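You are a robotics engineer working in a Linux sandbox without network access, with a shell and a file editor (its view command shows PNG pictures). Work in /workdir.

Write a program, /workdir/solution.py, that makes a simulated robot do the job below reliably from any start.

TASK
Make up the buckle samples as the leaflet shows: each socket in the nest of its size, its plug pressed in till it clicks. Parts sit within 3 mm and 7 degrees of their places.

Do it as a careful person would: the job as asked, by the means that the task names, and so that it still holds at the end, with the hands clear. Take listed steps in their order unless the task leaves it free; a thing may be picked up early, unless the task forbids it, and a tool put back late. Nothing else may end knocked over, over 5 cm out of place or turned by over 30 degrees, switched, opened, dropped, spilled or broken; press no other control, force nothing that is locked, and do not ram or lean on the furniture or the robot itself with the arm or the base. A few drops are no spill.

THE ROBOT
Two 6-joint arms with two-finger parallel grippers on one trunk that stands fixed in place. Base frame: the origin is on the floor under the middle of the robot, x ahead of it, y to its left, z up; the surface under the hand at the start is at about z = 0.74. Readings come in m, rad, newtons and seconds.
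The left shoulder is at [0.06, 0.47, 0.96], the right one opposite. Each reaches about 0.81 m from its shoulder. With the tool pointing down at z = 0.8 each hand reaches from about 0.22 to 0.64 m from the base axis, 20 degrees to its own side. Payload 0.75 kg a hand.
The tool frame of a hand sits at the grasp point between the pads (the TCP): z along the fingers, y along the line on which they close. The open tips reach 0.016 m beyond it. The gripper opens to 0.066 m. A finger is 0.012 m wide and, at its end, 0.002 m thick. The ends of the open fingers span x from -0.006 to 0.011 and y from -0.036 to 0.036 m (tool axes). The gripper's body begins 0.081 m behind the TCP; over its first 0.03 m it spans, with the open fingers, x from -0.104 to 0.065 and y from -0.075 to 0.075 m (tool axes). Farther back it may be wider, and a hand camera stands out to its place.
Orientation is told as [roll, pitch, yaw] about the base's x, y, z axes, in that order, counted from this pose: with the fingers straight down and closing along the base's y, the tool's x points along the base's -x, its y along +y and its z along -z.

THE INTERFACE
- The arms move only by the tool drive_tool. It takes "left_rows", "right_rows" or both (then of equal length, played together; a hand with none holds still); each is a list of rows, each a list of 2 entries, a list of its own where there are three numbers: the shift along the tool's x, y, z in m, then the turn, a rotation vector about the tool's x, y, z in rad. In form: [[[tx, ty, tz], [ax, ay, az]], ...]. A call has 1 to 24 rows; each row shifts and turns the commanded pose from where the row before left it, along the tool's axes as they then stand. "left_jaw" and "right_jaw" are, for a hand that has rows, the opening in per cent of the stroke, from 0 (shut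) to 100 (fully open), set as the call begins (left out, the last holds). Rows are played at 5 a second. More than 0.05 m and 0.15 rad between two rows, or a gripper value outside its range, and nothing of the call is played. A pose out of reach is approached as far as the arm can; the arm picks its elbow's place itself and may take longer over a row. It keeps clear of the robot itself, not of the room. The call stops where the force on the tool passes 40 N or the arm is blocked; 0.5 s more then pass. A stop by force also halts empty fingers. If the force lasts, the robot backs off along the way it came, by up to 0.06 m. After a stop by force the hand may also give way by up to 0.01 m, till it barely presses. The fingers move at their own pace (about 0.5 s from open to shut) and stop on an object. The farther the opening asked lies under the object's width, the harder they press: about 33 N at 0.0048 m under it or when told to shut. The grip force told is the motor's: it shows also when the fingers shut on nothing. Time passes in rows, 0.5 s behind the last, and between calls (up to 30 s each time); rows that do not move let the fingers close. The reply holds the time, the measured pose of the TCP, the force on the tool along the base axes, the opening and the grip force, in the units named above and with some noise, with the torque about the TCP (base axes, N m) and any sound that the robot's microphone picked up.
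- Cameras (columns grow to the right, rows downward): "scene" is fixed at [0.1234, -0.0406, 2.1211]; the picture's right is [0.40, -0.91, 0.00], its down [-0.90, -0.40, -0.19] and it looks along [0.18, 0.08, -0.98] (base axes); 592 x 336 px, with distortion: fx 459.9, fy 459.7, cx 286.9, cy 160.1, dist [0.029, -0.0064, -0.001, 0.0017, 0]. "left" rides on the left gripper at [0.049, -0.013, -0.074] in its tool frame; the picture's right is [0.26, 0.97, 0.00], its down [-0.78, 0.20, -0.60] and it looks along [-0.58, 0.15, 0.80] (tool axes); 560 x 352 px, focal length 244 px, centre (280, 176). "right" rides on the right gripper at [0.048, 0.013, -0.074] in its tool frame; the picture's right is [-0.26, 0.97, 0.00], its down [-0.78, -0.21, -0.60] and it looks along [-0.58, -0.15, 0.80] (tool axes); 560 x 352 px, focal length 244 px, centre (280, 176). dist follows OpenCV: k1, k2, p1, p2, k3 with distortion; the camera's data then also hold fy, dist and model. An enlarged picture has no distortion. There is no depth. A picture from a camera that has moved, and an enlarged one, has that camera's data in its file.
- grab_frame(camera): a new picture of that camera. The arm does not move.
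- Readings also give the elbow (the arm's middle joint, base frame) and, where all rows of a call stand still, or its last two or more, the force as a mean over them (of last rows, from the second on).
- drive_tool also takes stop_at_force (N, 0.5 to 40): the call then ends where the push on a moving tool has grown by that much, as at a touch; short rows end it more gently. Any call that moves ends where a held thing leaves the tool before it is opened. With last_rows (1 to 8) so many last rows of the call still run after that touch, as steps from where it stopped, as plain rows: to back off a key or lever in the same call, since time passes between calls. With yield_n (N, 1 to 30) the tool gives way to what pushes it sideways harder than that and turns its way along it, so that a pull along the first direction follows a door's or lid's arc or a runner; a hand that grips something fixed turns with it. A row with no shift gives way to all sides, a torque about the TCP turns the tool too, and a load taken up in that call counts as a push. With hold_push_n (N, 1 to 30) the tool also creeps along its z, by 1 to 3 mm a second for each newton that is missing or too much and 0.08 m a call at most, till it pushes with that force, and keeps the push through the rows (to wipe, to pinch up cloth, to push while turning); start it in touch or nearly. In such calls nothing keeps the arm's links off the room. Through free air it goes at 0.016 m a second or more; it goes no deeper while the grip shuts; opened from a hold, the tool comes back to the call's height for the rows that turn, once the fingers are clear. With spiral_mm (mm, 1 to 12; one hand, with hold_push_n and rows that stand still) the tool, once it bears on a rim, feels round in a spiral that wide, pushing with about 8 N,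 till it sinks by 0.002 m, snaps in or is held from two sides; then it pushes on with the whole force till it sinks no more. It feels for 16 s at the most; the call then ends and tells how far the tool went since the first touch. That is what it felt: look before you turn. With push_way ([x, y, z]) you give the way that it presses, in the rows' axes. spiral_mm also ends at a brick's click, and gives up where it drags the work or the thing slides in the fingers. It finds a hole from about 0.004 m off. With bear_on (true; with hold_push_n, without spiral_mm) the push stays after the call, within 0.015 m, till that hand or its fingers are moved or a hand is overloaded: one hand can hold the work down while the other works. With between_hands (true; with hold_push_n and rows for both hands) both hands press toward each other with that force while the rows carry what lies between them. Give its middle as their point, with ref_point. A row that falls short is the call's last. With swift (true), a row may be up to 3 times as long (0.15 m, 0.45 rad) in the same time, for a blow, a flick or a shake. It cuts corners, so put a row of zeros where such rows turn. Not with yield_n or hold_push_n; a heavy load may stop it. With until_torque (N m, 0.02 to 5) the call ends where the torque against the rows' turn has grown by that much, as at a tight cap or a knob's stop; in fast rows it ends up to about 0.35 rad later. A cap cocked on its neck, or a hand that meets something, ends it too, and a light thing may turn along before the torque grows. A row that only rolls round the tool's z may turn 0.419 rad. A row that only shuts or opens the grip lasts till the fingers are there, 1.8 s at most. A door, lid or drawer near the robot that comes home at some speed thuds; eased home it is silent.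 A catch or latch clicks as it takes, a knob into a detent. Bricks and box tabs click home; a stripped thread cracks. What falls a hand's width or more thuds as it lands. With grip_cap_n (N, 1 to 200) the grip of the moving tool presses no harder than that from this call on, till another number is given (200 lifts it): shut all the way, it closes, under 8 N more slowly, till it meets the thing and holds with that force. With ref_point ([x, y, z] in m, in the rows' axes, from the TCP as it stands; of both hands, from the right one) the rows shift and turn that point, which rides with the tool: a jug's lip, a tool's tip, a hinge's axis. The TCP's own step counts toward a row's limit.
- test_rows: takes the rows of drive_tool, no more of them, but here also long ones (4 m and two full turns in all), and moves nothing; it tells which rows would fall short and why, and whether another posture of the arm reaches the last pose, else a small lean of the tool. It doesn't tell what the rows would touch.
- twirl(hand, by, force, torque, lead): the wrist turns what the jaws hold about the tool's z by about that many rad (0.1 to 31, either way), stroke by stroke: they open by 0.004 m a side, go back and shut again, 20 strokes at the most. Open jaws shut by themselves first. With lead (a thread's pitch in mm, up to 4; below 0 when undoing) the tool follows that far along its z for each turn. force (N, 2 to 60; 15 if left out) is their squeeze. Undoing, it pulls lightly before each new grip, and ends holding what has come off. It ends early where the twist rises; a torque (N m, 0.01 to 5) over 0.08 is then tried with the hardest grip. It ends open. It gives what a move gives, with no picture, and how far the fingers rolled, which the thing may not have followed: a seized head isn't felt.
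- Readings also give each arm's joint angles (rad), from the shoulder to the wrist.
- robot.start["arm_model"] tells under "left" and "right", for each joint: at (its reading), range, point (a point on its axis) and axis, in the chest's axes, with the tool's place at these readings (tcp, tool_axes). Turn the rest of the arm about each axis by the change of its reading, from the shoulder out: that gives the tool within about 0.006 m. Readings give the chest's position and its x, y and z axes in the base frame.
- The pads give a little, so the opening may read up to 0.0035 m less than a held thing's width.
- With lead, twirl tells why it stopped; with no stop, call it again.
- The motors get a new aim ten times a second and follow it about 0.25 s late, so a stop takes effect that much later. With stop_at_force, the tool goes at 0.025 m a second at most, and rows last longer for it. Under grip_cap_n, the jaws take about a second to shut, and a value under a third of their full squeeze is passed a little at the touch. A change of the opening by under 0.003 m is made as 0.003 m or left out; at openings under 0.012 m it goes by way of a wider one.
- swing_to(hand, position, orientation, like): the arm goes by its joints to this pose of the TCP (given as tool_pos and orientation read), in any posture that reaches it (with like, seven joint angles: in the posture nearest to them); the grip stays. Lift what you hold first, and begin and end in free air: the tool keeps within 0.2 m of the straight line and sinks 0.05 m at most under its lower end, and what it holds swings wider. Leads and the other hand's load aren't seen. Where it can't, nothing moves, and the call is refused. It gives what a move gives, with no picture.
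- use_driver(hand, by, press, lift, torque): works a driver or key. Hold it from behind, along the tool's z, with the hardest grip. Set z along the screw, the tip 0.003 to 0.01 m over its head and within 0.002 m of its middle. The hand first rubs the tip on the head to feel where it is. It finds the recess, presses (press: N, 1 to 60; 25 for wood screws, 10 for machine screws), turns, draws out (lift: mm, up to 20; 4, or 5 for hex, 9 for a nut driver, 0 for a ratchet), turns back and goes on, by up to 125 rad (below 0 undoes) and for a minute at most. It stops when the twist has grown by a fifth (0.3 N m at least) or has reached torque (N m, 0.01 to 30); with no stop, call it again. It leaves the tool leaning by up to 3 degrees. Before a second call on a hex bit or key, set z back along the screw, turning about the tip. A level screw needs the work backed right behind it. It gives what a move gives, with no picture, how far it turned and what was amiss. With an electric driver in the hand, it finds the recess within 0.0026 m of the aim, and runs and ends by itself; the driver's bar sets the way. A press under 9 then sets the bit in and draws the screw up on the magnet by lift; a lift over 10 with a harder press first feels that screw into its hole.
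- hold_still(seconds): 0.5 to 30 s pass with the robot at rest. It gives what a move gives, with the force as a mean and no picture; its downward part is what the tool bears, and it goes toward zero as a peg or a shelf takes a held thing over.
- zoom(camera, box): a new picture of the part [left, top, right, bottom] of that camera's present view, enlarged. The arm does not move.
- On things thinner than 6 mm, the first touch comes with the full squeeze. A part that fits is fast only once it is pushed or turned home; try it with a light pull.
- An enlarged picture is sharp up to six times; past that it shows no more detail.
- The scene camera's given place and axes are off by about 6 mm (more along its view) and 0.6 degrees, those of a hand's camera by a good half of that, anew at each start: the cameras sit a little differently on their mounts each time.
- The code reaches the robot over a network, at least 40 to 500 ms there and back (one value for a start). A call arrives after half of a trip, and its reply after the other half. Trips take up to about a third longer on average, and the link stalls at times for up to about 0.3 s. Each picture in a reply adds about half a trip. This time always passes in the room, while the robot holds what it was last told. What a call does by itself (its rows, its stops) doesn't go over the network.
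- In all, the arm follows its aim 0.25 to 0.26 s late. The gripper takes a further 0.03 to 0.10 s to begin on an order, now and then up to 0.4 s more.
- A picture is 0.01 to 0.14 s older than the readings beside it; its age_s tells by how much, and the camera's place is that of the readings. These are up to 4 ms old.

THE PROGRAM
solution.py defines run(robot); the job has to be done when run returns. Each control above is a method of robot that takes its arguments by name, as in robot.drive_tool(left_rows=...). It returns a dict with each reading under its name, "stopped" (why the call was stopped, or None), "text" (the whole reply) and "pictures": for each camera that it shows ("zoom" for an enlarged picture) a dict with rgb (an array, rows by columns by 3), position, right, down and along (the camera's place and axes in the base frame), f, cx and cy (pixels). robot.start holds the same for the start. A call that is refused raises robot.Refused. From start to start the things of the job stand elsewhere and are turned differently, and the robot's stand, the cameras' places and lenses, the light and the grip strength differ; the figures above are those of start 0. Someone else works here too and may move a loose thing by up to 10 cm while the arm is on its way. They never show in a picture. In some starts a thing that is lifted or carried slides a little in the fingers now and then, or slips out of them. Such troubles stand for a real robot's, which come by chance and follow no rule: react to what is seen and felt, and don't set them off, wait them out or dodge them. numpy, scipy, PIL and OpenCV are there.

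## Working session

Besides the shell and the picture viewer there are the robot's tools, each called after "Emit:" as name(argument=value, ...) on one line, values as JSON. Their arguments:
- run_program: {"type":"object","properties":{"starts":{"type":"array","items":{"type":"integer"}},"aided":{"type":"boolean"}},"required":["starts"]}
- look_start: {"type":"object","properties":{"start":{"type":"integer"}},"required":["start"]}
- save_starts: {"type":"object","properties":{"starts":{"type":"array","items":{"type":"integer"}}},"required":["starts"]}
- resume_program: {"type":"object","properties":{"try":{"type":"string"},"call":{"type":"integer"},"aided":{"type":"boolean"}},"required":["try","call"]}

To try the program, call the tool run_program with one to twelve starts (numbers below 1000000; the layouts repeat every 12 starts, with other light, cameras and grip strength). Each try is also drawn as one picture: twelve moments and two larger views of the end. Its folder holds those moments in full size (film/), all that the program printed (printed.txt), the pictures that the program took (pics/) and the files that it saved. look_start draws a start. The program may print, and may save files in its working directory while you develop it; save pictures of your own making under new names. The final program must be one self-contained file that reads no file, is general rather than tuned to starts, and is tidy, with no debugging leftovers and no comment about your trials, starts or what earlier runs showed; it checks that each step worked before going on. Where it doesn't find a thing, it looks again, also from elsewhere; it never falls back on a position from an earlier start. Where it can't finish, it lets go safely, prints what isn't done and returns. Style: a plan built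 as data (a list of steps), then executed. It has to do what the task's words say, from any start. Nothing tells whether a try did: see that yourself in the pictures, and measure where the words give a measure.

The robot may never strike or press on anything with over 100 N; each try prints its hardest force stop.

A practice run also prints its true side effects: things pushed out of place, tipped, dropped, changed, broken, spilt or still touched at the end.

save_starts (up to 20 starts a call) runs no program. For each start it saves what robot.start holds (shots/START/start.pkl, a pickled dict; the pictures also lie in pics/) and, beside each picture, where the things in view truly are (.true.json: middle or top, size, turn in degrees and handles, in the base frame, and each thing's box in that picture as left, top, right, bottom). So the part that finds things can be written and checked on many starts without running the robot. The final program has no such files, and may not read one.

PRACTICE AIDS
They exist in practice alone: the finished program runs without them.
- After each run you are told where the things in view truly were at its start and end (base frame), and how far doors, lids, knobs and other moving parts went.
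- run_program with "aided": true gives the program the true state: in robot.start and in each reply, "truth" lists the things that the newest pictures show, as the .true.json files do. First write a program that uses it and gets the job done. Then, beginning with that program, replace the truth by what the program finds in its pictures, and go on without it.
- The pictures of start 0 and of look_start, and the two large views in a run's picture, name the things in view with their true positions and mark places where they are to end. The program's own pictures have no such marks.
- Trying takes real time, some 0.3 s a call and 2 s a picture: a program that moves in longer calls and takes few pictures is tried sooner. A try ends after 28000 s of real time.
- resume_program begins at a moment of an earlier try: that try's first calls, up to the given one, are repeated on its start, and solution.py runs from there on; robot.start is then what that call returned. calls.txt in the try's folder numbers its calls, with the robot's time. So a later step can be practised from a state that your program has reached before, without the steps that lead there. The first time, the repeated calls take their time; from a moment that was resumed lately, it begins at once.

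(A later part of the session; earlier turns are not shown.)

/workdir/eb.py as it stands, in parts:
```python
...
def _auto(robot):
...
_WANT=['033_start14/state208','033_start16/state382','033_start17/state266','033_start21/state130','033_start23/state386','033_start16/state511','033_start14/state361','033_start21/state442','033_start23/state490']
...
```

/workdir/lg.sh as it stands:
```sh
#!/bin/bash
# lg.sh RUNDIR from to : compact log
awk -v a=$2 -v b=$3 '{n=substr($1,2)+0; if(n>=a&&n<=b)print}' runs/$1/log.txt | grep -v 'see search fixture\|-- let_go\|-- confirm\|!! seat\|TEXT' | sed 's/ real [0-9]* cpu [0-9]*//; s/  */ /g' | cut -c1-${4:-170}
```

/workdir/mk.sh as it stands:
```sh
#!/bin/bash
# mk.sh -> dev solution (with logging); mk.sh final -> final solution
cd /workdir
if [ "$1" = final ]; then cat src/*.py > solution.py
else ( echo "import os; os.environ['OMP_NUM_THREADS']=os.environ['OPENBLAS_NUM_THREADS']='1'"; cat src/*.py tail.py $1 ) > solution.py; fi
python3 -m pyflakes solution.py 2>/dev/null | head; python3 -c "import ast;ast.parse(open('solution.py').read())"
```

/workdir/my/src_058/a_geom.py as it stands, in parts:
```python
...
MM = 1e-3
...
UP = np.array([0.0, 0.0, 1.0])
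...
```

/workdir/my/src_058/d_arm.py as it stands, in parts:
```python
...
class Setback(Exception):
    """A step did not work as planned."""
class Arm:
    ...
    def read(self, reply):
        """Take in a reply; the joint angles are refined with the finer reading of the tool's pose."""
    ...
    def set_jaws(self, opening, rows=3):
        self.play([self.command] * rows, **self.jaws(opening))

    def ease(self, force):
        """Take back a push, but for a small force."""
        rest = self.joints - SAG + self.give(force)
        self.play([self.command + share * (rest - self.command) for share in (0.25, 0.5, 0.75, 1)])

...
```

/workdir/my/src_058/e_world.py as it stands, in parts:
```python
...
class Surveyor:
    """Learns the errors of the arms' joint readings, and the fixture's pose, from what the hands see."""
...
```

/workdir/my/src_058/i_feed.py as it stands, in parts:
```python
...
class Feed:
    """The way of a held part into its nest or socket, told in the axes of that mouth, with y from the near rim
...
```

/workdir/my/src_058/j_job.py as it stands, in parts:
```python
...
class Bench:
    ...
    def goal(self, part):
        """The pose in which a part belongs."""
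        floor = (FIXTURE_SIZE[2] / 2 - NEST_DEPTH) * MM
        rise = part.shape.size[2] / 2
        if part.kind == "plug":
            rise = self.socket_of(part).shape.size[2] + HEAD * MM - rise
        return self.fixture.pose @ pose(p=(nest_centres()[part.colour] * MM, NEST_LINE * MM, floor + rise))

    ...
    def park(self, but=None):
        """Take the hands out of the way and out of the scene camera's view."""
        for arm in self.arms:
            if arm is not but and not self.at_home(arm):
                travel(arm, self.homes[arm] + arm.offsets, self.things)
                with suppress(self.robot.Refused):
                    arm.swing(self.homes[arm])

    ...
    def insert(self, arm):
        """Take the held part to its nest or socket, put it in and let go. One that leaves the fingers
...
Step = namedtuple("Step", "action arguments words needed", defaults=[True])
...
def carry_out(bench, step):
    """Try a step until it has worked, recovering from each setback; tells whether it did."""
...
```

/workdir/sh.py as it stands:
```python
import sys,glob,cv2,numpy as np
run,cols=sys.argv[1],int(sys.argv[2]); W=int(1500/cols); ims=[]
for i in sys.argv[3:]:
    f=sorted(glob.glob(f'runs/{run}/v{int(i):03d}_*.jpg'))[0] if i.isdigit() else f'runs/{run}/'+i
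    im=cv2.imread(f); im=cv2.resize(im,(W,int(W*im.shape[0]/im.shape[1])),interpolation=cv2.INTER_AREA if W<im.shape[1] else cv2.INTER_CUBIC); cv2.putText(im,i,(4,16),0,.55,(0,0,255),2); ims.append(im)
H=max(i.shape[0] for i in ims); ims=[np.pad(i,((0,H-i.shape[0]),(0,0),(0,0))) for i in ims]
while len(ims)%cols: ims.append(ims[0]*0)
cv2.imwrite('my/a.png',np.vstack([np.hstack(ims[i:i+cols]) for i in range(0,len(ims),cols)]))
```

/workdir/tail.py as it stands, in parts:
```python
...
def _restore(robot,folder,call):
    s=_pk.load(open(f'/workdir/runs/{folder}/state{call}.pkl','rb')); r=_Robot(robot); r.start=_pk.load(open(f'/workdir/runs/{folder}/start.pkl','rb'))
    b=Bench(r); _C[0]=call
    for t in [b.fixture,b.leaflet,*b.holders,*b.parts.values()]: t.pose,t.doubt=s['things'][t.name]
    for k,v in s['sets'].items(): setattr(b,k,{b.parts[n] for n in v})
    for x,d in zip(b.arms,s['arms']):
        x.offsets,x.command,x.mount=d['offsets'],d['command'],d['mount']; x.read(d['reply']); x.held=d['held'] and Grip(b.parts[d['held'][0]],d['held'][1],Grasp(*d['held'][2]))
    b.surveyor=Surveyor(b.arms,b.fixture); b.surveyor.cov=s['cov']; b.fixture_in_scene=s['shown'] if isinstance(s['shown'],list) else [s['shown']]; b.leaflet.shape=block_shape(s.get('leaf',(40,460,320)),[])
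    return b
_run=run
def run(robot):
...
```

```bash
cd /workdir && cat eb.py; ls e*.py; cat e17.py; ls runs/058_start207/ | grep state | tr '\n' ' '; grep -- '-- insert\|PICK' runs/058_start207/log.txt | cut -c1-150; head -5 runs/058_start207/calls.txt
```

```text
import glob as _g
def _auto(robot):
    best=None
    for f in _g.glob('/workdir/runs/03[3-9]_start*/state*.pkl')+_g.glob('/workdir/runs/0[4-9]*_start*/state*.pkl'):
        if not any(k in f for k in _WANT): continue
        s=_pk.load(open(f,'rb'))
        e=sum(np.abs(np.array(d['reply'][h+'_joint angles'])-robot.start[h+'_joint angles']).sum() for d,h in zip(s['arms'],HANDS))
        if best is None or e<best[0]: best=(e,f)
    f=best[1]; print(f,round(best[0],3))
    return _restore(robot,f.split('/')[-2],int(re.findall(r'state(\d+)',f)[0]))
_WANT=['033_start14/state208','033_start16/state382','033_start17/state266','033_start21/state130','033_start23/state386','033_start16/state511','033_start14/state361','033_start21/state442','033_start23/state490']
def _tilt(b,arm,socket):
    tr=arm.reply.get('truth') or []
    for t in (tr['things'] if isinstance(tr,dict) else tr):
        if t['name'].replace(' buckle','')==socket.name: return t.get('tilt')
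def _true(arm,part):
    tr=arm.reply.get('truth') or []
    for t in (tr['things'] if isinstance(tr,dict) else tr):
        if t['name'].replace(' buckle','')==part.name: return np.array(t['centre'])
    return np.full(3,np.nan)
e1.py
e10.py
e11.py
e12.py
e13.py
e14.py
e15.py
e16.py
e17.py
e18.py
e19.py
e2.py
e3.py
e4.py
e5.py
e6.py
e7.py
e8.py
e9.py
eb.py
ed.py

def run(robot):
    b=_auto(robot); arm=next(a for a in b.arms if a.held); part=arm.held.part
    global push
    real=push; n=[0]
    def weak(arm,tool,forces):
        n[0]+=1
        return real(arm,tool,forces[:1] if n[0]<3 else forces)
    if part.kind=='plug': push=weak
    b.insert(arm); print(part in b.done)
state112.pkl state139.pkl state147.pkl state171.pkl state194.pkl state218.pkl state236.pkl state258.pkl state279.pkl state287.pkl state309.pkl state329.pkl state352.pkl state374.pkl state397.pkl state422.pkl state445.pkl state453.pkl state478.pkl state49.pkl state496.pkl state518.pkl state540.pkl state562.pkl state570.pkl state594.pkl state614.pkl state640.pkl state69.pkl state86.pkl c58 PICK white socket left E skew0 op+12 [15 lo q 0.98 0.92 0.08 0.99 -0.31] [15 lo q 0.90 1.05 0.19 1.00 -0.76] c0.1 t0.0 at [ 0.427 -0.025  0.76 ] u
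c69 -- insert real 199 cpu 32
c98 PICK white plug right Z skew25 op+0 [40 lo q 1.14 0.80 0.04 0.50 -0.06] slide to [ 0.619 -0.107  0.754] c8.6 t0.0 at [ 0.618 -0.038  0.745] up 1
c125 PICK white plug right E skew0 op+12 [35 lo q 1.15 0.79 0.60 0.87 -1.16] fetch c5.3 t0.0 at [ 0.609 -0.111  0.745] up 1
c160 PICK white plug left E skew0 op+12 [30 lo q 1.02 1.02 0.03 0.58 -0.05] [60 hi q 0.79 1.63 1.71 0.72 0.86] c1.0 t0.0 at [ 0.381 -0.119  0.745] up 
c171 -- insert real 425 cpu 66
c207 PICK red socket left F skew0 op+12 [20 lo q 0.61 1.68 0.26 0.54 -0.60] [20 lo q 1.06 0.76 -0.32 1.15 1.08] c1.0 t0.0 at [0.437 0.123 0.761] up 2
c218 -- insert real 507 cpu 76
c249 PICK red plug right Z skew32 op+0 [0 hi q 0.55 1.84 -0.00 0.76 0.04] slide to [ 0.385 -0.228  0.751] c6.3 t0.0 at [ 0.405 -0.261  0.746] up 1
c270 PICK red plug right E skew0 op+12 [5 hi q 0.58 1.81 -0.09 0.81 -0.78] fetch c4.0 t0.0 at [ 0.386 -0.244  0.746] up 1
c299 PICK red plug left E skew0 op+12 [35 lo q 1.03 1.04 -0.48 0.57 0.79] [55 hi q 0.86 1.39 1.37 0.72 1.20] c0.9 t0.0 at [ 0.301 -0.159  0.746] up 1
c309 -- insert real 671 cpu 103
c342 PICK blue socket left E skew0 op+12 [50 hi q 0.57 2.09 -1.69 0.70 -0.64] [50 hi q 1.02 1.04 1.05 0.81 1.53] c1.6 t0.0 at [0.506 0.35  0.762] up 2
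c352 -- insert real 733 cpu 113
c387 PICK blue plug right F skew0 op+12 [50 hi q 1.04 0.99 0.99 1.08 1.37] [50 hi q 1.09 0.84 0.95 0.89 1.66] c1.4 t0.0 at [ 0.655 -0.281  0.778] up 2
c397 -- insert real 796 cpu 122
c435 PICK green socket left E skew0 op+12 [5 hi q 0.58 1.65 0.09 0.95 1.01] fetch c2.7 t0.0 at [0.289 0.093 0.764] up 2
c465 PICK green socket right F skew0 op+12 [30 lo q 1.02 0.91 -0.02 0.69 0.03] [30 lo q 1.03 0.85 0.51 1.01 -1.20] c0.7 t0.0 at [0.381 0.12  0.764] up
c478 -- insert real 899 cpu 137
c509 PICK green plug right E skew0 op+12 [25 lo q 0.57 1.70 -0.55 0.63 1.22] [25 lo q 0.99 0.82 -0.37 1.05 0.97] c0.4 t0.0 at [ 0.515 -0.249  0.777] u
c518 -- insert real 947 cpu 143
c552 PICK black socket left F skew0 op+12 [30 lo q 1.04 0.84 -0.42 0.88 0.89] fetch c3.1 t0.0 at [0.628 0.138 0.766] up 2
c583 PICK black socket right F skew0 op+12 [10 lo q 0.47 1.88 0.22 0.71 -1.09] [10 lo q 0.97 0.86 0.16 1.22 -1.03] c0.4 t0.0 at [ 0.301 -0.121  0.766]
c594 -- insert real 1014 cpu 156
c627 PICK black plug right F skew0 op+12 [10 lo q 0.94 0.91 0.16 1.20 -1.09] [10 lo q 0.94 0.84 0.15 1.27 -1.02] c0.4 t0.0 at [ 0.608 -0.27   0.775] u
c640 -- insert real 1042 cpu 161
1 2.1 s swing_to
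2 5.6 s swing_to
3 5.9 s zoom
4 6.3 s zoom
5 6.6 s zoom
```

```bash
cd /workdir && cat > e20.py <<'EOF'
_WANT[:]=['058_start207/state171','058_start207/state397','058_start207/state640','058_start207/state309']
def run(robot):
    b=_auto(robot); arm=next(a for a in b.arms if a.held); part=arm.held.part
    global push
    real=push; n=[0]
    def weak(arm,tool,forces):
        n[0]+=1
        if n[0]>1: return real(arm,tool,forces)
        arm.ease(0*UP); arm.set_jaws(arm.opening+3*MM)
        arm.lost_hold=lambda: True
        raise Setback('left the tool')
    push=weak
    real_back=Feed.back_out
    def back(w):
        if n[0]==1: raise Setback('lost')
        real_back(w)
    Feed.back_out=back
    try: b.insert(arm)
    except Setback as e: print('insert',e)
    del arm.lost_hold
    print('after insert', part in b.placed, part in b.latched, part in b.done, (part.centre-b.goal(part)[:3,3]).round(4))
    print(carry_out(b,Step('seat',(part.name,),'x')), part in b.latched, part in b.done)
    b.park()
EOF
./mk.sh "eb.py e20.py"
```

```text
(no output)
```

Emit:
resume_program(try="058_start207", call=171, aided=true)

```text
start 207: the program ran to its end; ended at 522 s after 124 calls; force stops 0; side effects: none; picture: runs/059_start207/film.png
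truly, at the start (base frame, m): white buckle socket middle [0.43, -0.019, 0.76], turned 54.0 degrees; red buckle socket middle [0.438, 0.129, 0.761], turned 158.0 degrees; blue buckle socket middle [0.506, 0.359, 0.762], turned 36.0 degrees; green buckle socket middle [0.29, 0.099, 0.764], turned 148.0 degrees; black buckle socket middle [0.63, 0.146, 0.766], turned -64.0 degrees; white buckle plug middle [0.621, -0.03, 0.745], turned -165.0 degrees; red buckle plug middle [0.41, -0.256, 0.746], turned 179.0 degrees; blue buckle plug middle [0.661, -0.274, 0.778], turned -102.0 degrees; green buckle plug middle [0.52, -0.243, 0.777], turned -102.0 degrees; black buckle plug middle [0.614, -0.264, 0.774], turned -102.0 degrees; socket holder middle [0.551, 0.245, 0.748], turned -90.0 degrees
truly, at the end (base frame, m): white buckle socket middle [0.542, 0.131, 0.77], turned 90.0 degrees; red buckle socket middle [0.415, 0.126, 0.761], turned 94.0 degrees; blue buckle socket middle [0.506, 0.359, 0.762], turned 36.0 degrees; green buckle socket middle [0.29, 0.099, 0.764], turned 148.0 degrees; black buckle socket middle [0.63, 0.146, 0.766], turned -64.0 degrees; white buckle plug middle [0.542, 0.131, 0.79], turned 90.0 degrees; red buckle plug middle [0.41, -0.256, 0.746], turned 179.0 degrees; blue buckle plug middle [0.661, -0.274, 0.778], turned -102.0 degrees; green buckle plug middle [0.52, -0.243, 0.777], turned -102.0 degrees; black buckle plug middle [0.614, -0.264, 0.774], turned -102.0 degrees
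/workdir/runs/058_start207/state171.pkl 0.025
insert the white plug is not in its place
after insert True False False [0.    0.    0.003]
Setback at x: the white plug is not in its place.
True True True
```

Emit:
resume_program(try="058_start207", call=397, aided=true)

```text
start 207: the program ran to its end; ended at 939 s after 151 calls; force stops 0; side effects: none; picture: runs/060_start207/film.png
truly, at the start (base frame, m): white buckle socket middle [0.43, -0.019, 0.76], turned 54.0 degrees; red buckle socket middle [0.438, 0.129, 0.761], turned 158.0 degrees; blue buckle socket middle [0.506, 0.359, 0.762], turned 36.0 degrees; green buckle socket middle [0.29, 0.099, 0.764], turned 148.0 degrees; black buckle socket middle [0.63, 0.146, 0.766], turned -64.0 degrees; white buckle plug middle [0.621, -0.03, 0.745], turned -165.0 degrees; red buckle plug middle [0.41, -0.256, 0.746], turned 179.0 degrees; blue buckle plug middle [0.661, -0.274, 0.778], turned -102.0 degrees; green buckle plug middle [0.52, -0.243, 0.777], turned -102.0 degrees; black buckle plug middle [0.614, -0.264, 0.774], turned -102.0 degrees; socket holder middle [0.551, 0.245, 0.748], turned -90.0 degrees
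truly, at the end (base frame, m): white buckle socket middle [0.542, 0.131, 0.77], turned 90.0 degrees; red buckle socket middle [0.542, 0.079, 0.771], turned 90.0 degrees; blue buckle socket middle [0.542, 0.021, 0.772], turned 90.0 degrees; green buckle socket middle [0.29, 0.099, 0.764], turned 148.0 degrees; black buckle socket middle [0.63, 0.146, 0.766], turned -64.0 degrees; white buckle plug middle [0.542, 0.131, 0.79], turned 90.0 degrees; red buckle plug middle [0.542, 0.079, 0.791], turned 90.0 degrees; blue buckle plug middle [0.53, 0.015, 0.788], turned -89.0 degrees; green buckle plug middle [0.52, -0.243, 0.777], turned -102.0 degrees; black buckle plug middle [0.614, -0.264, 0.774], turned -102.0 degrees
/workdir/runs/058_start207/state397.pkl 0.018
after insert True False False [-0.0033 -0.0004  0.0057]
Setback at x: the blue plug is not in its place.
Setback at x: the blue socket is not in its place.
Setback at x: the blue socket is not in its place.
Setback at x: the left arm cannot reach so far.
Setback at x: the blue plug is not where it seemed to be.
Setback at x: the blue plug cannot be gripped.
False False False
```

Emit:
resume_program(try="058_start207", call=640, aided=true)

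```text
start 207: the program crashed; ended at 1264 s after 111 calls; force stops 0; side effects: bk plug50 is still touched; picture: runs/061_start207/film.png
truly, at the start (base frame, m): white buckle socket middle [0.43, -0.019, 0.76], turned 54.0 degrees; red buckle socket middle [0.438, 0.129, 0.761], turned 158.0 degrees; blue buckle socket middle [0.506, 0.359, 0.762], turned 36.0 degrees; green buckle socket middle [0.29, 0.099, 0.764], turned 148.0 degrees; black buckle socket middle [0.63, 0.146, 0.766], turned -64.0 degrees; white buckle plug middle [0.621, -0.03, 0.745], turned -165.0 degrees; red buckle plug middle [0.41, -0.256, 0.746], turned 179.0 degrees; blue buckle plug middle [0.661, -0.274, 0.778], turned -102.0 degrees; green buckle plug middle [0.52, -0.243, 0.777], turned -102.0 degrees; black buckle plug middle [0.614, -0.264, 0.774], turned -102.0 degrees; socket holder middle [0.551, 0.245, 0.748], turned -90.0 degrees
truly, at the end (base frame, m): white buckle socket middle [0.542, 0.131, 0.77], turned 90.0 degrees; red buckle socket middle [0.542, 0.079, 0.771], turned 90.0 degrees; blue buckle socket middle [0.542, 0.021, 0.772], turned 90.0 degrees; green buckle socket middle [0.542, -0.043, 0.774], turned -90.0 degrees; black buckle socket middle [0.54, -0.115, 0.776], turned -90.0 degrees; white buckle plug middle [0.542, 0.131, 0.79], turned 90.0 degrees; red buckle plug middle [0.542, 0.079, 0.791], turned 90.0 degrees; blue buckle plug middle [0.542, 0.021, 0.792], turned -90.0 degrees; green buckle plug middle [0.542, -0.043, 0.793], turned -90.0 degrees; black buckle plug middle [0.529, -0.128, 0.832], turned -95.0 degrees; plug holder middle [0.566, -0.253, 0.758], turned -102.0 degrees; buckle leaflet middle [0.818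, -0.07, 0.873], turned -88.0 degrees; socket holder middle [0.551, 0.245, 0.748], turned -90.0 degrees; green webbing roll middle [0.846, -0.42, 0.759], turned 90.0 degrees
/workdir/runs/058_start207/state640.pkl 0.023
insert the black plug did not go in
Traceback (most recent call last):
  File "solution.py", line 2223, in run
    del arm.lost_hold
        ^^^^^^^^^^^^^
AttributeError: 'Arm' object has no attribute 'lost_hold'
```

```bash
cd /workdir && ./lg.sh 059_start207 0 999 170 | grep -v 'see_held' | head -60; echo ======; ./lg.sh 060_start207 0 999 170 | grep -v 'see_held'| head -90
```

```text
c171 -- insert
c176 TILT white plug est 9.8 true 11
c178 v4 see_mouth search white socket 0.11 115 [0.0 0.4 0.0 | -1.1 0.0 -0.0]
c180 TILT white plug est 10.0 true 11
c182 v8 see_mouth search white socket 0.13 141 [0.5 0.1 0.1 | -0.2 0.3 0.0]
c183 home_in [-0.8 0.5 -0.2 | -0.1 -0.2 0.3]
c184 forced [-0. 0. -2.] miss [0.6 0.9 0.7] read [-3.6, 4.9, 5.7] 
c185 forced [-0.6 0.2 -2. ] miss [0.2 0.8 0.5] read [-2.3, 1.4, 6.5] 
c186 forced [-0.9 0.2 -2. ] miss [0.2 2.3 0.9] read [-1.4, 0.5, 7.7] 
c187 forced [-1.3 0.3 -2. ] miss [1.2 1.5 0.8] read [-2.3, 3.8, 7.8] 
c188 forced [-1.2 0.5 -2. ] miss [1.9 2.1 0.6] read [-4.9, 4.5, 7.7] 
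c189 forced [-1. 1. -2.] miss [1.8 3.9 0.6] read [-2.7, 0.1, 7.0] 
c190 forced [-1. 1.5 -2. ] miss [-0.2 6. 0.4] read [-2.6, 1.5, 7.7] 
c190 ENTER False slant 10
c193 TILT white plug est 10.3 true 11
c195 v12 see_mouth search white socket 0.14 145 [0.3 -0.0 0.1 | 0.3 0.2 -0.1]
c199 home_in [-0.1 0.0 1.8 | 0.2 -0.0 0.1]
c200 forced [-0. 0. -2.] miss [ 0.4 -2.6 -3.4] read [2.1, -1.0, 3.4] 
c200 ENTER True slant 10
c201 forced [-0. -0. -4.] miss [ -0.4 -0.9 -22.3] read [-4.8, 5.5, 9.3] 
c203 TRUE red socket [0.42 0.128 0.761] 108.0 tilt 2
c203 jaws 31.8 -> 31.9, 0 N
c204 TRUE red socket [0.415 0.126 0.761] 94.0 tilt 0
c204 PRESSED False
c205 jaws 39.9 -> 39.8, 0 N
c208 v14 see search white plug 0.27 218 [-0.3 -1.3 -7.5 | 1.5 0.2 -0.2]
c208 !! confirm Setback the white plug is not in its place
c208 !! insert Setback the white plug is not in its place
c208 !! insert Setback the white plug is not in its place
c208 -- seat white plug
c208 -- seat white socket
c208 -- finish
c208 PICK white plug left E skew40 op+0 [10 lo q 0.89 0.92 -0.01 1.16 0.08] fetch c0.0 t0.0 at [0.54 0.123 0.793] up 2
c212 v16 see search white plug 0.37 208 [-1.6 -1.1 -11.2 | 1.7 -0.1 -0.1]
c212 !! confirm Setback the white plug is not in its place
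c212 !! finish Setback the white plug is not in its place
c212 !! finish Setback the white plug is not in its place
c212 -- recover
c213 jaws 73.9 -> 65.9, 0 N
c214 -- seat white plug
c214 -- seat white socket
c214 -- finish
c214 PICK white socket left E skew40 op+0 [10 lo q 0.93 0.95 -0.01 1.10 0.08] fetch c0.0 t0.0 at [0.54 0.123 0.77 ] up 2
c217 v18 see search white socket 0.78 249 [0.0 0.8 -0.3 | 0.3 0.4 -0.1]
c228 v19 stock t4.9 missing [] eye [ 0.24 -0.16 1.91]
c228 PICK white plug left E skew0 op+12 [10 lo q 0.86 1.26 0.03 0.85 -0.17] fetch c4.2 t0.0 at [0.458 0.099 0.745] up 1
c230 v20 see search white plug 0.80 477 [1.1 -1.1 -1.4 | 0.1 -0.2 0.1]
c230 -- take
c232 v21 see search white plug 0.76 510 [0.0 0.0 0.2 | -0.1 -0.2 0.2]
c234 home_in [0.6 -0.0 1.2 | 0.2 0.2 -0.2]
c235 home_in [-1.0 -0.5 -1.2 | 0.2 0.0 -0.1]
c236 jaws 0.0 -> 28.8, 33 N
c238 TILT white plug est 89.8 true 91
c238 -- set_down
c242 TILT white plug est 90.5 true 92
c245 TRUE white plug [0.299 0.241 0.745] 136.0 tilt 90
c245 jaws 42.8 -> 42.8, 0 N
c258 v27 stock t4.6 missing [] eye [ 0.24 -0.16 1.91]
c258 PICK white plug left E skew0 op+12 [40 hi q 0.62 2.01 -0.77 1.00 -0.55] [50 lo q 0.74 1.56 1.34 0.61 -1.90] c1.0 t0.0 at [0.299 0.235 0.745] up 1
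c260 v28 see search white plug 0.78 490 [4.2 -0.1 1.4 | -0.2 -0.3 0.2]
======
c397 -- insert
c401 TILT blue plug est 10.3 true 7
c403 v4 see_mouth search blue socket 0.14 106 [-0.0 -0.7 0.0 | 2.1 -0.0 -0.1]
c405 TILT blue plug est 10.1 true 7
c407 v8 see_mouth search blue socket 0.13 97 [-0.1 -0.1 0.0 | 0.6 -0.1 0.0]
c408 home_in [-0.7 -0.6 -1.2 | -0.2 0.3 0.1]
c409 forced [-0. 0. -2.] miss [ 0.7 0.1 -6.6] read [-1.7, -0.8, 4.0] 
c409 ENTER True slant 10
c410 TRUE blue socket [0.544 0.021 0.773] 90.0 tilt 6
c410 forced [-0. -0. -4.] miss [ 0.2 -0.3 -22.5] read [-7.4, -7.8, 11.5] 
c412 jaws 13.6 -> 13.7, 0 N
c413 PRESSED False
c414 jaws 21.7 -> 21.6, 0 N
c417 v10 see search blue plug 0.74 363 [0.4 -3.3 2.7 | 2.6 0.3 2.1]
c417 -- seat blue plug
c417 -- seat blue socket
c417 -- finish
c417 PICK blue plug left E skew42 op+0 [25 lo q 0.97 0.81 0.04 0.94 -0.09] fetch c0.1 t0.0 at [0.536 0.014 0.798] up 2
c425 v12 see search blue plug 0.41 475 [1.6 -7.0 -7.4 | 9.1 0.8 0.0]
c425 !! confirm Setback the blue plug is not in its place
c425 !! finish Setback the blue plug is not in its place
c425 !! finish Setback the blue plug is not in its place
c425 -- recover
c426 jaws 74.1 -> 66.1, 0 N
c427 -- seat blue plug
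c427 -- seat blue socket
c427 -- finish
c427 PICK blue socket left E skew40 op+0 [25 lo q 1.02 0.80 0.04 0.89 -0.09] fetch c0.1 t0.0 at [0.539 0.014 0.772] up 2
c430 v14 see search blue socket 0.46 325 [-3.1 0.6 -0.4 | 0.0 0.3 -0.2]
c430 !! confirm Setback the blue socket is not in its place
c430 !! finish Setback the blue socket is not in its place
c430 !! finish Setback the blue socket is not in its place
c430 -- recover
c431 jaws 74.1 -> 66.1, 0 N
c432 -- seat blue plug
c432 -- seat blue socket
c432 -- finish
c432 PICK blue socket right F skew40 op+0 [35 lo q 0.98 0.94 0.10 0.62 -0.16] fetch c0.2 t0.0 at [0.539 0.014 0.772] up 2
c439 v16 see search blue socket 0.30 335 [-4.6 -2.9 3.0 | 0.0 0.4 0.7]
c439 !! confirm Setback the blue socket is not in its place
c439 !! finish Setback the blue socket is not in its place
c439 !! finish Setback the blue socket is not in its place
c439 -- recover
c440 jaws 74.1 -> 66.1, 0 N
c441 -- seat blue plug
c441 -- seat blue socket
c441 -- finish
c441 PICK blue socket left F skew20 op+0 [30 lo q 1.00 0.86 -0.35 0.85 0.71] fetch c0.2 t0.0 at [0.539 0.014 0.772] up 2
c448 v18 see search blue socket 0.58 324 [-0.8 -0.6 0.2 | -0.5 0.5 -0.3]
c460 v19 stock t2.4 missing ['blue plug'] eye [ 0.24 -0.16 1.91]
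c466 v20 stock t0.2 missing ['blue plug'] eye [0.48 0.53 1.08]
c470 v21 stock t0.2 missing ['blue plug'] eye [0.4 0.41 1.1 ]
c474 v22 stock t0.2 missing ['blue plug'] eye [0.41 0.26 1.08]
c480 v23 stock t0.2 missing ['blue plug'] eye [ 0.24 -0.25 1.09]
c484 v24 stock t0.2 missing ['blue plug'] eye [ 0.33 -0.15 1.11]
c488 v25 stock t0.0 missing ['blue plug'] eye [ 0.41 -0.2 1.09]
c500 v26 stock t0.0 missing ['blue plug'] eye [ 0.24 -0.16 1.91]
c506 v27 stock t0.2 missing [] eye [0.48 0.53 1.08]
c506 PICK blue plug left F skew0 op+12 [35 hi q 1.09 0.73 -0.54 0.95 -2.09] fetch c12.0 t0.0 at [ 0.531 -0.036 0.783] up 0
c509 v28 see search blue plug 0.62 261 [1.3 20.5 17.1 | 4.0 -10.7 10.2]
c509 v29 see search blue plug 0.66 235 [0.3 16.8 -40.9 | -6.8 6.9 -9.3]
c509 -- take
c509 !! take Setback the left arm cannot reach so far
c509 !! move Setback the left arm cannot reach so far
c509 -- recover
c510 jaws 74.1 -> 66.1, 0 N
c511 -- seat blue plug
c511 -- seat blue socket
c523 v30 stock t2.4 missing ['blue plug'] eye [ 0.24 -0.16 1.91]
c523 PICK blue plug left F skew0 op+12 [41 lo q 1.12 0.71 -0.73 1.10 1.13] fetch c11.9 t0.0 at [ 0.509 -0.02 0.782] up 0
c526 v31 see search blue plug 0.25 231 [-4.1 4.1 -3.1 | 0.5 0.3 -0.3]
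c526 v32 see search blue plug 0.22 403 [-7.2 4.9 0.6 | -0.9 -0.7 0.7]
c526 !! move Setback the blue plug is not where it seemed to be
c526 -- recover
c527 jaws 74.1 -> 66.1, 0 N
c528 -- seat blue plug
c528 -- seat blue socket
c540 v33 stock t2.3 missing ['blue plug'] eye [ 0.24 -0.16 1.91]
c544 v34 stock t0.2 missing [] eye [ 0.25 -0.1 1.11]
c544 !! move Setback the blue plug cannot be gripped
c544 -- recover
c545 jaws 74.1 -> 66.1, 0 N
```

```bash
cd /workdir && ./lg.sh 061_start207 0 999 150 | head -50; echo; ./lg.sh 058_start207 627 999 150
```

```text
c640 -- insert
c644 v1 see_held fit black plug 0.90 232 [0.1 0.0 -0.1 | 0.2 -0.1 0.0]
c644 v2 see_held search black plug 0.90 230 [0.1 0.0 -0.1 | 0.2 -0.1 0.0]
c644 TILT black plug est 9.9 true 11
c646 v4 see_mouth search black socket 0.14 217 [-0.1 1.0 0.0 | -2.4 -0.1 -0.0]
c648 v5 see_held fit black plug 0.90 230 [0.0 -0.0 -0.1 | 0.0 -0.0 0.0]
c648 v6 see_held search black plug 0.90 229 [0.1 -0.0 -0.1 | 0.0 0.0 0.0]
c648 TILT black plug est 10.1 true 11
c650 v8 see_mouth search black socket 0.11 214 [-0.1 0.9 0.1 | -2.2 0.1 0.1]
c653 home_in [0.1 -0.4 0.7 | 0.1 0.0 -0.1]
c654 TRUE black socket [ 0.544 -0.115 0.776] -90.0 tilt 5
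c654 forced [-0. 0. -2.] miss [ 1.2 -7. 2.7] read [7.9, 4.5, 9.9] 
c655 TRUE black socket [ 0.542 -0.115 0.776] -90.0 tilt 0
c655 forced [-1.4 -0.3 -2. ] miss [ 0. -3.7 3.4] read [-1.1, -2.2, 7.9] 
c656 forced [-1.5 -0.3 -2. ] miss [-1.7 -1.5 0.3] read [7.0, 4.0, 7.9] 
c657 forced [-1.5 0.1 -2. ] miss [-1.6 -2.6 -0.1] read [6.9, 2.6, 8.9] 
c658 forced [-1.5 0.5 -2. ] miss [-1.7 -1.3 0.1] read [2.2, 0.0, 6.8] 
c659 forced [-1.5 1. -2. ] miss [-1.7 -0.8 0.1] read [1.3, -0.7, 6.4] 
c660 forced [-1.5 1.4 -2. ] miss [-1.7 -0.2 0.2] read [-0.2, -3.0, 6.7] 
c661 forced [-1.5 1.5 -2. ] miss [-1.7 -0. 0.3] read [5.8, 1.4, 6.6] 
c661 ENTER False slant 10
c664 v9 see_held fit black plug 0.90 218 [-0.0 0.1 0.0 | 0.4 -0.1 0.4]
c664 v10 see_held search black plug 0.90 216 [-0.0 0.1 0.1 | 0.4 -0.0 0.5]
c664 TILT black plug est 9.7 true 10
c666 v12 see_mouth search black socket 0.11 253 [-0.2 -0.0 0.1 | -0.3 -0.1 0.1]
c670 home_in [-1.0 -0.9 0.4 | 0.0 0.0 -0.4]
c671 forced [-0. 0. -2.] miss [-0.1 -5.7 2.9] read [-2.6, -3.6, 7.6] 
c672 forced [-0.9 0. -2. ] miss [-0.3 -3.5 3.2] read [-0.6, -1.5, 8.6] 
c673 forced [-1.5 0.1 -2. ] miss [-0.5 -2.4 3.1] read [0.6, 0.2, 7.6] 
c674 forced [-1.5 0.2 -2. ] miss [-0.9 0.1 0.5] read [-2.9, -4.3, 3.8] 
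c675 forced [-1.5 0.5 -2. ] miss [-0.7 -1.3 0.2] read [8.8, 4.2, 8.7] 
c676 forced [-1.5 0.6 -2. ] miss [-0.4 0.2 0.4] read [2.8, -0.1, 7.7] 
c677 forced [-1.5 0.8 -2. ] miss [0.1 2.4 0.4] read [6.4, 4.3, 8.5] 
c678 forced [-1.5 0.7 -2. ] miss [-0.4 2.5 0.5] read [4.8, 0.5, 7.4] 
c678 ENTER False slant 10
c679 TRUE black socket [ 0.542 -0.115 0.776] -90.0 tilt 2
c681 v13 see_held fit black plug 0.88 217 [0.1 0.0 0.0 | -0.0 -0.4 0.0]
c681 v14 see_held search black plug 0.88 217 [0.1 0.0 0.0 | -0.1 -0.4 0.0]
c681 TILT black plug est 10.1 true 11
c683 v16 see_mouth search black socket 0.11 158 [0.1 1.0 0.0 | -2.5 0.1 0.1]
c684 home_in [-0.4 -0.5 -0.1 | -0.1 -0.0 0.1]
c685 forced [-0. 0. -2.] miss [ 0.4 -1.9 0.2] read [-8.9, -5.8, 6.1] 
c686 forced [-0.4 -0.1 -2. ] miss [ 0.4 -1.9 -0. ] read [-1.7, -2.8, 6.4] 
c687 forced [-1. -0.2 -2. ] miss [ 0.7 -1.9 -0.2] read [4.8, 1.8, 8.3] 
c688 forced [-1.5 -0.3 -2. ] miss [ 0.2 -1.2 0. ] read [5.8, 2.6, 8.3] 
c689 forced [-1.5 -0.4 -2. ] miss [ 0.3 -0.5 -0.1] read [-1.3, -2.4, 6.8] 
c690 forced [-1.5 -0.5 -2. ] miss [ 0. 0.7 -0.1] read [1.2, 0.1, 6.4] 
c691 forced [-1.5 -0.5 -2. ] miss [0.2 2.4 0.6] read [7.6, 3.0, 8.4] 
c692 forced [-1.5 -0.5 -2. ] miss [-1.3 3.1 0.4] read [5.5, 1.7, 7.7] 
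c692 ENTER False slant 10

c627 v182 stock t1.0 missing [] eye [ 0.24 -0.16 1.91]
c627 PICK black plug right F skew0 op+12 [10 lo q 0.94 0.91 0.16 1.20 -1.09] [10 lo q 0.94 0.84 0.15 1.27 -1.02] c0.4 t0.0 at [ 0.608 -0.27 0.775] up 
c629 v183 see search black plug 0.87 192 [-1.5 -0.5 -1.8 | 0.4 0.7 0.3]
c629 -- take
c631 v184 see search black plug 0.96 192 [0.4 -0.2 -0.1 | -0.0 0.0 -0.0]
c632 home_in [0.5 -0.0 0.9 | -0.2 0.3 -0.2]
c637 home_in [1.0 1.6 1.6 | -0.3 0.2 0.0]
c638 jaws 0.0 -> 12.1, 33 N
c640 v185 see_held fit black plug 0.88 236 [-0.2 -0.2 -0.0 | -0.7 -0.6 0.0]
c640 v186 see_held search black plug 0.88 236 [-0.2 -0.2 -0.0 | -0.7 -0.6 0.0]
c640 -- insert
c644 v187 see_held fit black plug 0.87 232 [0.1 0.0 -0.1 | 0.2 -0.0 0.0]
c644 v188 see_held search black plug 0.87 231 [0.1 0.0 -0.1 | 0.2 -0.0 0.0]
c646 v190 see_mouth search black socket 0.80 262 [-0.0 0.6 0.1 | 0.1 -0.2 -0.2]
c648 v191 see_held fit black plug 0.88 231 [0.0 0.0 0.0 | 0.1 0.1 0.0]
c648 v192 see_held search black plug 0.88 231 [-0.0 0.0 0.0 | 0.1 0.1 0.0]
c650 v194 see_mouth search black socket 0.83 255 [-0.0 0.4 -0.1 | 0.2 -0.4 -0.3]
c653 home_in [-0.5 -0.3 -1.2 | 0.0 -0.1 -0.1]
c654 forced [-0. 0. -2.] miss [-0.9 -3.9 -1.8] read [2.0, 0.4, 7.0] 
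c655 forced [-0.6 0.2 -2. ] miss [-1.3 -4.7 -1.8] read [3.7, 0.6, 8.3] 
c656 forced [-1.5 0.5 -2. ] miss [-1.3 -2.9 -1.8] read [-1.8, -3.1, 6.7] 
c657 forced [-1.5 0.9 -2. ] miss [-1.5 -1.7 -1.5] read [4.3, 0.0, 8.5] 
c658 forced [-1.5 1.3 -2. ] miss [ 0.4 4.3 -7. ] read [-2.5, -3.8, 0.9] 
c658 ENTER True slant 10
c659 forced [-0. -0. -4.] miss [ -0.4 0.6 -35.9] read [-0.5, 0.2, 7.3] 
c660 forced [ -0. -0. -10.] miss [ 0. 0.2 -36.1] read [-3.9, -1.9, 13.1] 
c661 HEARD : snap
c661 forced [ -0. -0. -15.] miss [ 0.4 -0.7 -37.2] read [-1.8, -1.9, 16.4] CLICK
c662 PRESSED True
c663 jaws 20.1 -> 20.0, 0 N
c666 v196 see search black plug 0.94 177 [0.1 0.1 -0.4 | -0.2 0.1 0.1]
c669 END
```

```bash
cd /workdir && grep 'fixture' runs/061_start207/log.txt | head -4; grep 'c645\|c649' runs/058_start207/log.txt; python3 sh.py 061_start207 2 3 4 ../058_start207/v189_fixture.jpg ../058_start207/v190_black_socket.jpg
```

```text
c645    v3 see search fixture 0.15 194 [1.6 0.6 -0.9 | 0.0 -0.2 -0.0]
c649    v7 see search fixture 0.21 221 [0.7 -1.6 -1.1 | -0.2 -0.1 0.1]
c665    v11 see search fixture 0.21 167 [-0.7 1.2 1.1 | 0.2 0.1 -0.0]
c682    v15 see search fixture 0.22 169 [-0.6 1.4 1.1 | 0.2 0.1 -0.0]
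c645    v189 see search fixture 0.49 192 [-0.7 0.8 1.1 | 0.2 0.1 0.0]
c649    v193 see search fixture 0.61 176 [0.4 -0.3 0.0 | -0.0 -0.1 0.0]
```

View /workdir/my/a.png

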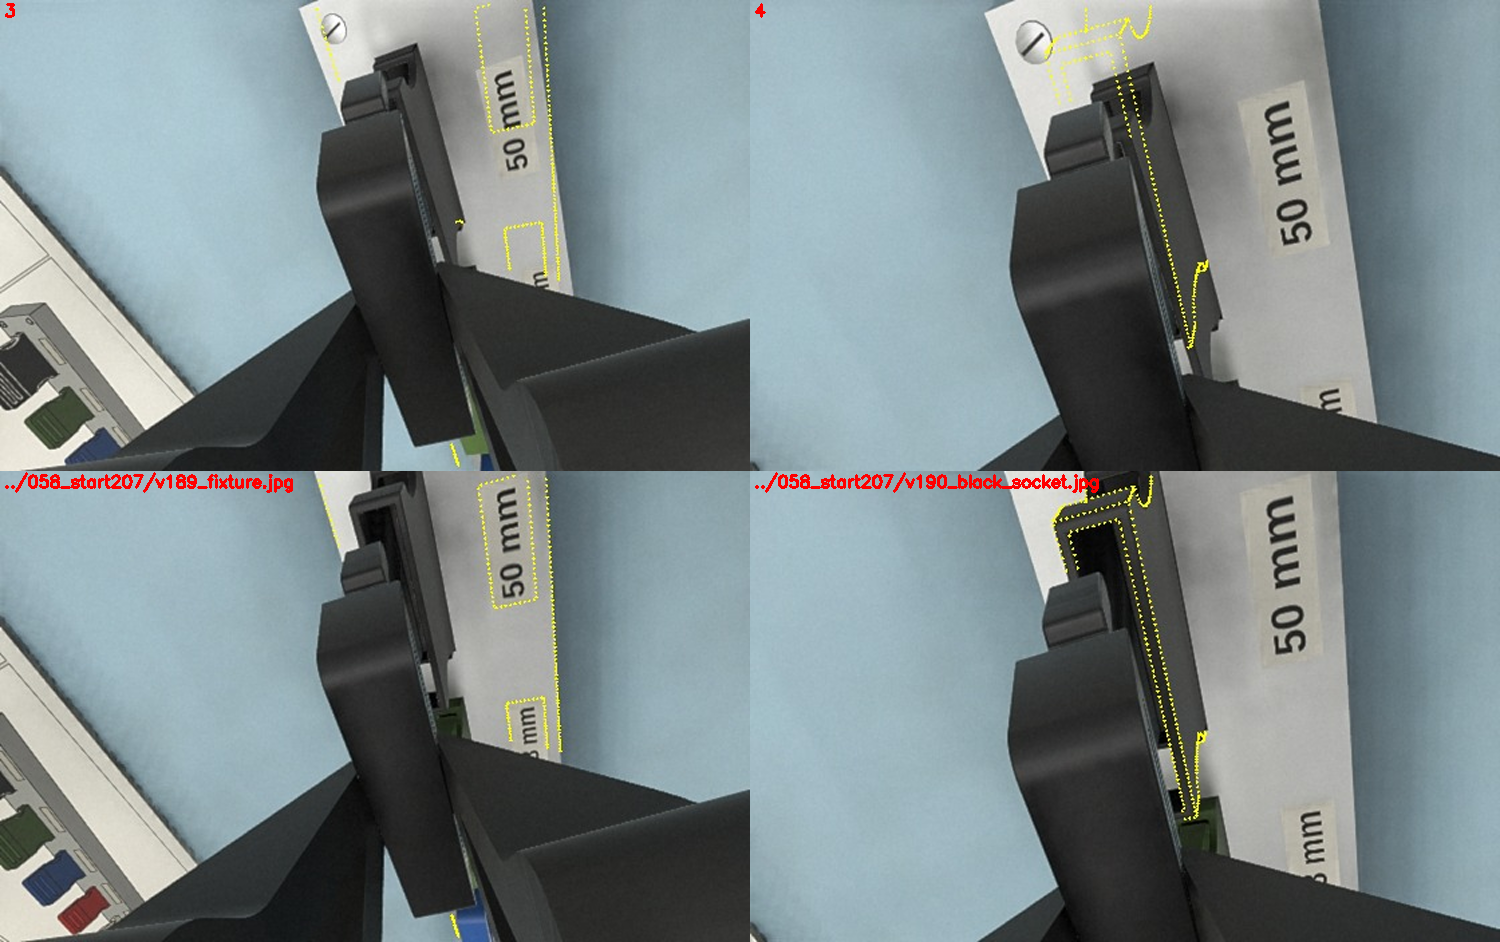

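```bash
cd /workdir && python3 - <<'EOF'
s=open('tail.py').read()
s=s.replace("    for x,d in zip(b.arms,s['arms']):\n        x.offsets","    b.surveyor=Surveyor(b.arms,b.fixture)\n    for x,d in zip(b.arms,s['arms']):\n        x.offsets")
s=s.replace("    b.surveyor=Surveyor(b.arms,b.fixture); b.surveyor.cov=s['cov'];","    b.surveyor.last={x:x.joints for x in b.arms}; b.surveyor.cov=s['cov'];")
open('tail.py','w').write(s)
s=open('e20.py').read().replace("del arm.lost_hold","arm.__dict__.pop('lost_hold',0)")
open('e20.py','w').write(s)
EOF
./mk.sh "eb.py e20.py"; grep -n "Surveyor" tail.py | cut -c1-120
```

```text
117:    b.surveyor=Surveyor(b.arms,b.fixture)
```

Emit:
resume_program(try="058_start207", call=171, aided=true)

```text
start 207: the program ran to its end; ended at 380 s after 43 calls; force stops 0; side effects: none; picture: runs/062_start207/film.png
truly, at the start (base frame, m): white buckle socket middle [0.43, -0.019, 0.76], turned 54.0 degrees; red buckle socket middle [0.438, 0.129, 0.761], turned 158.0 degrees; blue buckle socket middle [0.506, 0.359, 0.762], turned 36.0 degrees; green buckle socket middle [0.29, 0.099, 0.764], turned 148.0 degrees; black buckle socket middle [0.63, 0.146, 0.766], turned -64.0 degrees; white buckle plug middle [0.621, -0.03, 0.745], turned -165.0 degrees; red buckle plug middle [0.41, -0.256, 0.746], turned 179.0 degrees; blue buckle plug middle [0.661, -0.274, 0.778], turned -102.0 degrees; green buckle plug middle [0.52, -0.243, 0.777], turned -102.0 degrees; black buckle plug middle [0.614, -0.264, 0.774], turned -102.0 degrees; socket holder middle [0.551, 0.245, 0.748], turned -90.0 degrees
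truly, at the end (base frame, m): white buckle socket middle [0.542, 0.131, 0.77], turned 90.0 degrees; red buckle socket middle [0.438, 0.129, 0.761], turned 158.0 degrees; blue buckle socket middle [0.506, 0.359, 0.762], turned 36.0 degrees; green buckle socket middle [0.29, 0.099, 0.764], turned 148.0 degrees; black buckle socket middle [0.63, 0.146, 0.766], turned -64.0 degrees; white buckle plug middle [0.542, 0.131, 0.79], turned 90.0 degrees; red buckle plug middle [0.41, -0.256, 0.746], turned 179.0 degrees; blue buckle plug middle [0.661, -0.274, 0.778], turned -102.0 degrees; green buckle plug middle [0.52, -0.243, 0.777], turned -102.0 degrees; black buckle plug middle [0.614, -0.264, 0.774], turned -102.0 degrees
/workdir/runs/058_start207/state171.pkl 0.025
after insert True False False [-0.0001  0.001   0.0013]
True True True
```

Emit:
resume_program(try="058_start207", call=397, aided=true)

```text
start 207: the program ran to its end; ended at 789 s after 52 calls; force stops 0; side effects: none; picture: runs/063_start207/film.png
truly, at the start (base frame, m): white buckle socket middle [0.43, -0.019, 0.76], turned 54.0 degrees; red buckle socket middle [0.438, 0.129, 0.761], turned 158.0 degrees; blue buckle socket middle [0.506, 0.359, 0.762], turned 36.0 degrees; green buckle socket middle [0.29, 0.099, 0.764], turned 148.0 degrees; black buckle socket middle [0.63, 0.146, 0.766], turned -64.0 degrees; white buckle plug middle [0.621, -0.03, 0.745], turned -165.0 degrees; red buckle plug middle [0.41, -0.256, 0.746], turned 179.0 degrees; blue buckle plug middle [0.661, -0.274, 0.778], turned -102.0 degrees; green buckle plug middle [0.52, -0.243, 0.777], turned -102.0 degrees; black buckle plug middle [0.614, -0.264, 0.774], turned -102.0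 degrees; socket holder middle [0.551, 0.245, 0.748], turned -90.0 degrees
truly, at the end (base frame, m): white buckle socket middle [0.542, 0.131, 0.77], turned 90.0 degrees; red buckle socket middle [0.542, 0.079, 0.771], turned 90.0 degrees; blue buckle socket middle [0.542, 0.021, 0.772], turned 90.0 degrees; green buckle socket middle [0.29, 0.099, 0.764], turned 148.0 degrees; black buckle socket middle [0.63, 0.146, 0.766], turned -64.0 degrees; white buckle plug middle [0.542, 0.131, 0.79], turned 90.0 degrees; red buckle plug middle [0.542, 0.079, 0.791], turned 90.0 degrees; blue buckle plug middle [0.542, 0.021, 0.792], turned -89.0 degrees; green buckle plug middle [0.52, -0.243, 0.777], turned -102.0 degrees; black buckle plug middle [0.614, -0.264, 0.774], turned -102.0 degrees
/workdir/runs/058_start207/state397.pkl 0.018
after insert True False False [-0.0001 -0.0001  0.    ]
True True True
```

Emit:
resume_program(try="058_start207", call=640, aided=true)

```text
start 207: the program ran to its end; ended at 1140 s after 41 calls; force stops 0; side effects: none; picture: runs/064_start207/film.png
truly, at the start (base frame, m): white buckle socket middle [0.43, -0.019, 0.76], turned 54.0 degrees; red buckle socket middle [0.438, 0.129, 0.761], turned 158.0 degrees; blue buckle socket middle [0.506, 0.359, 0.762], turned 36.0 degrees; green buckle socket middle [0.29, 0.099, 0.764], turned 148.0 degrees; black buckle socket middle [0.63, 0.146, 0.766], turned -64.0 degrees; white buckle plug middle [0.621, -0.03, 0.745], turned -165.0 degrees; red buckle plug middle [0.41, -0.256, 0.746], turned 179.0 degrees; blue buckle plug middle [0.661, -0.274, 0.778], turned -102.0 degrees; green buckle plug middle [0.52, -0.243, 0.777], turned -102.0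 degrees; black buckle plug middle [0.614, -0.264, 0.774], turned -102.0 degrees; socket holder middle [0.551, 0.245, 0.748], turned -90.0 degrees
truly, at the end (base frame, m): white buckle socket middle [0.542, 0.131, 0.77], turned 90.0 degrees; red buckle socket middle [0.542, 0.079, 0.771], turned 90.0 degrees; blue buckle socket middle [0.542, 0.021, 0.772], turned 90.0 degrees; green buckle socket middle [0.542, -0.043, 0.774], turned -90.0 degrees; black buckle socket middle [0.542, -0.116, 0.776], turned -90.0 degrees; white buckle plug middle [0.542, 0.131, 0.79], turned 90.0 degrees; red buckle plug middle [0.542, 0.079, 0.791], turned 90.0 degrees; blue buckle plug middle [0.542, 0.021, 0.792], turned -90.0 degrees; green buckle plug middle [0.542, -0.043, 0.793], turned -90.0 degrees; black buckle plug middle [0.542, -0.116, 0.796], turned -90.0 degrees
/workdir/runs/058_start207/state640.pkl 0.023
after insert True False False [-0.0001 -0.0006 -0.0001]
True True True
```

```bash
cd /workdir && grep -H 'STOPPED\|!! seat\|!! clear_way\|!! get_bear\|thud' runs/0[45]*_start*/log.txt | grep -v '^runs/059\|^runs/06' | sed 's/runs\///; s/\/log.txt//' | cut -c1-170 | tail -50
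```

```text
050_start28:c45 !! seat Setback the left hand did not get round the white socket
050_start28:c56 !! seat Setback the white socket is no longer where it was
050_start28:c65 !! seat Setback the white socket is no longer where it was
050_start30:c379 !! seat Setback the blue plug is no longer where it was
050_start35:c49 !! seat Setback the white socket is no longer where it was
050_start35:c62 !! seat Setback the white socket is no longer where it was
050_start35:c75 !! seat Setback the white socket is no longer where it was
050_start35:c88 !! seat Setback the white socket is no longer where it was
050_start35:c101 !! seat Setback the white socket is no longer where it was
050_start35:c113 !! seat Setback the white socket is no longer where it was
057_start100:c234 !! seat Setback the red plug is not where it seemed to be
057_start153:c101 !! seat Setback the white plug is not where it seemed to be
057_start26:c276 !! seat Setback the red plug is not where it seemed to be
058_start200:c526 !! seat Setback the black plug is not where it seemed to be
058_start201:c247 !! seat Setback the blue socket is not where it seemed to be
058_start206:c266 !! seat Setback the red plug is not where it seemed to be
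058_start211:c374 !! seat Setback the left arm cannot reach so far
```

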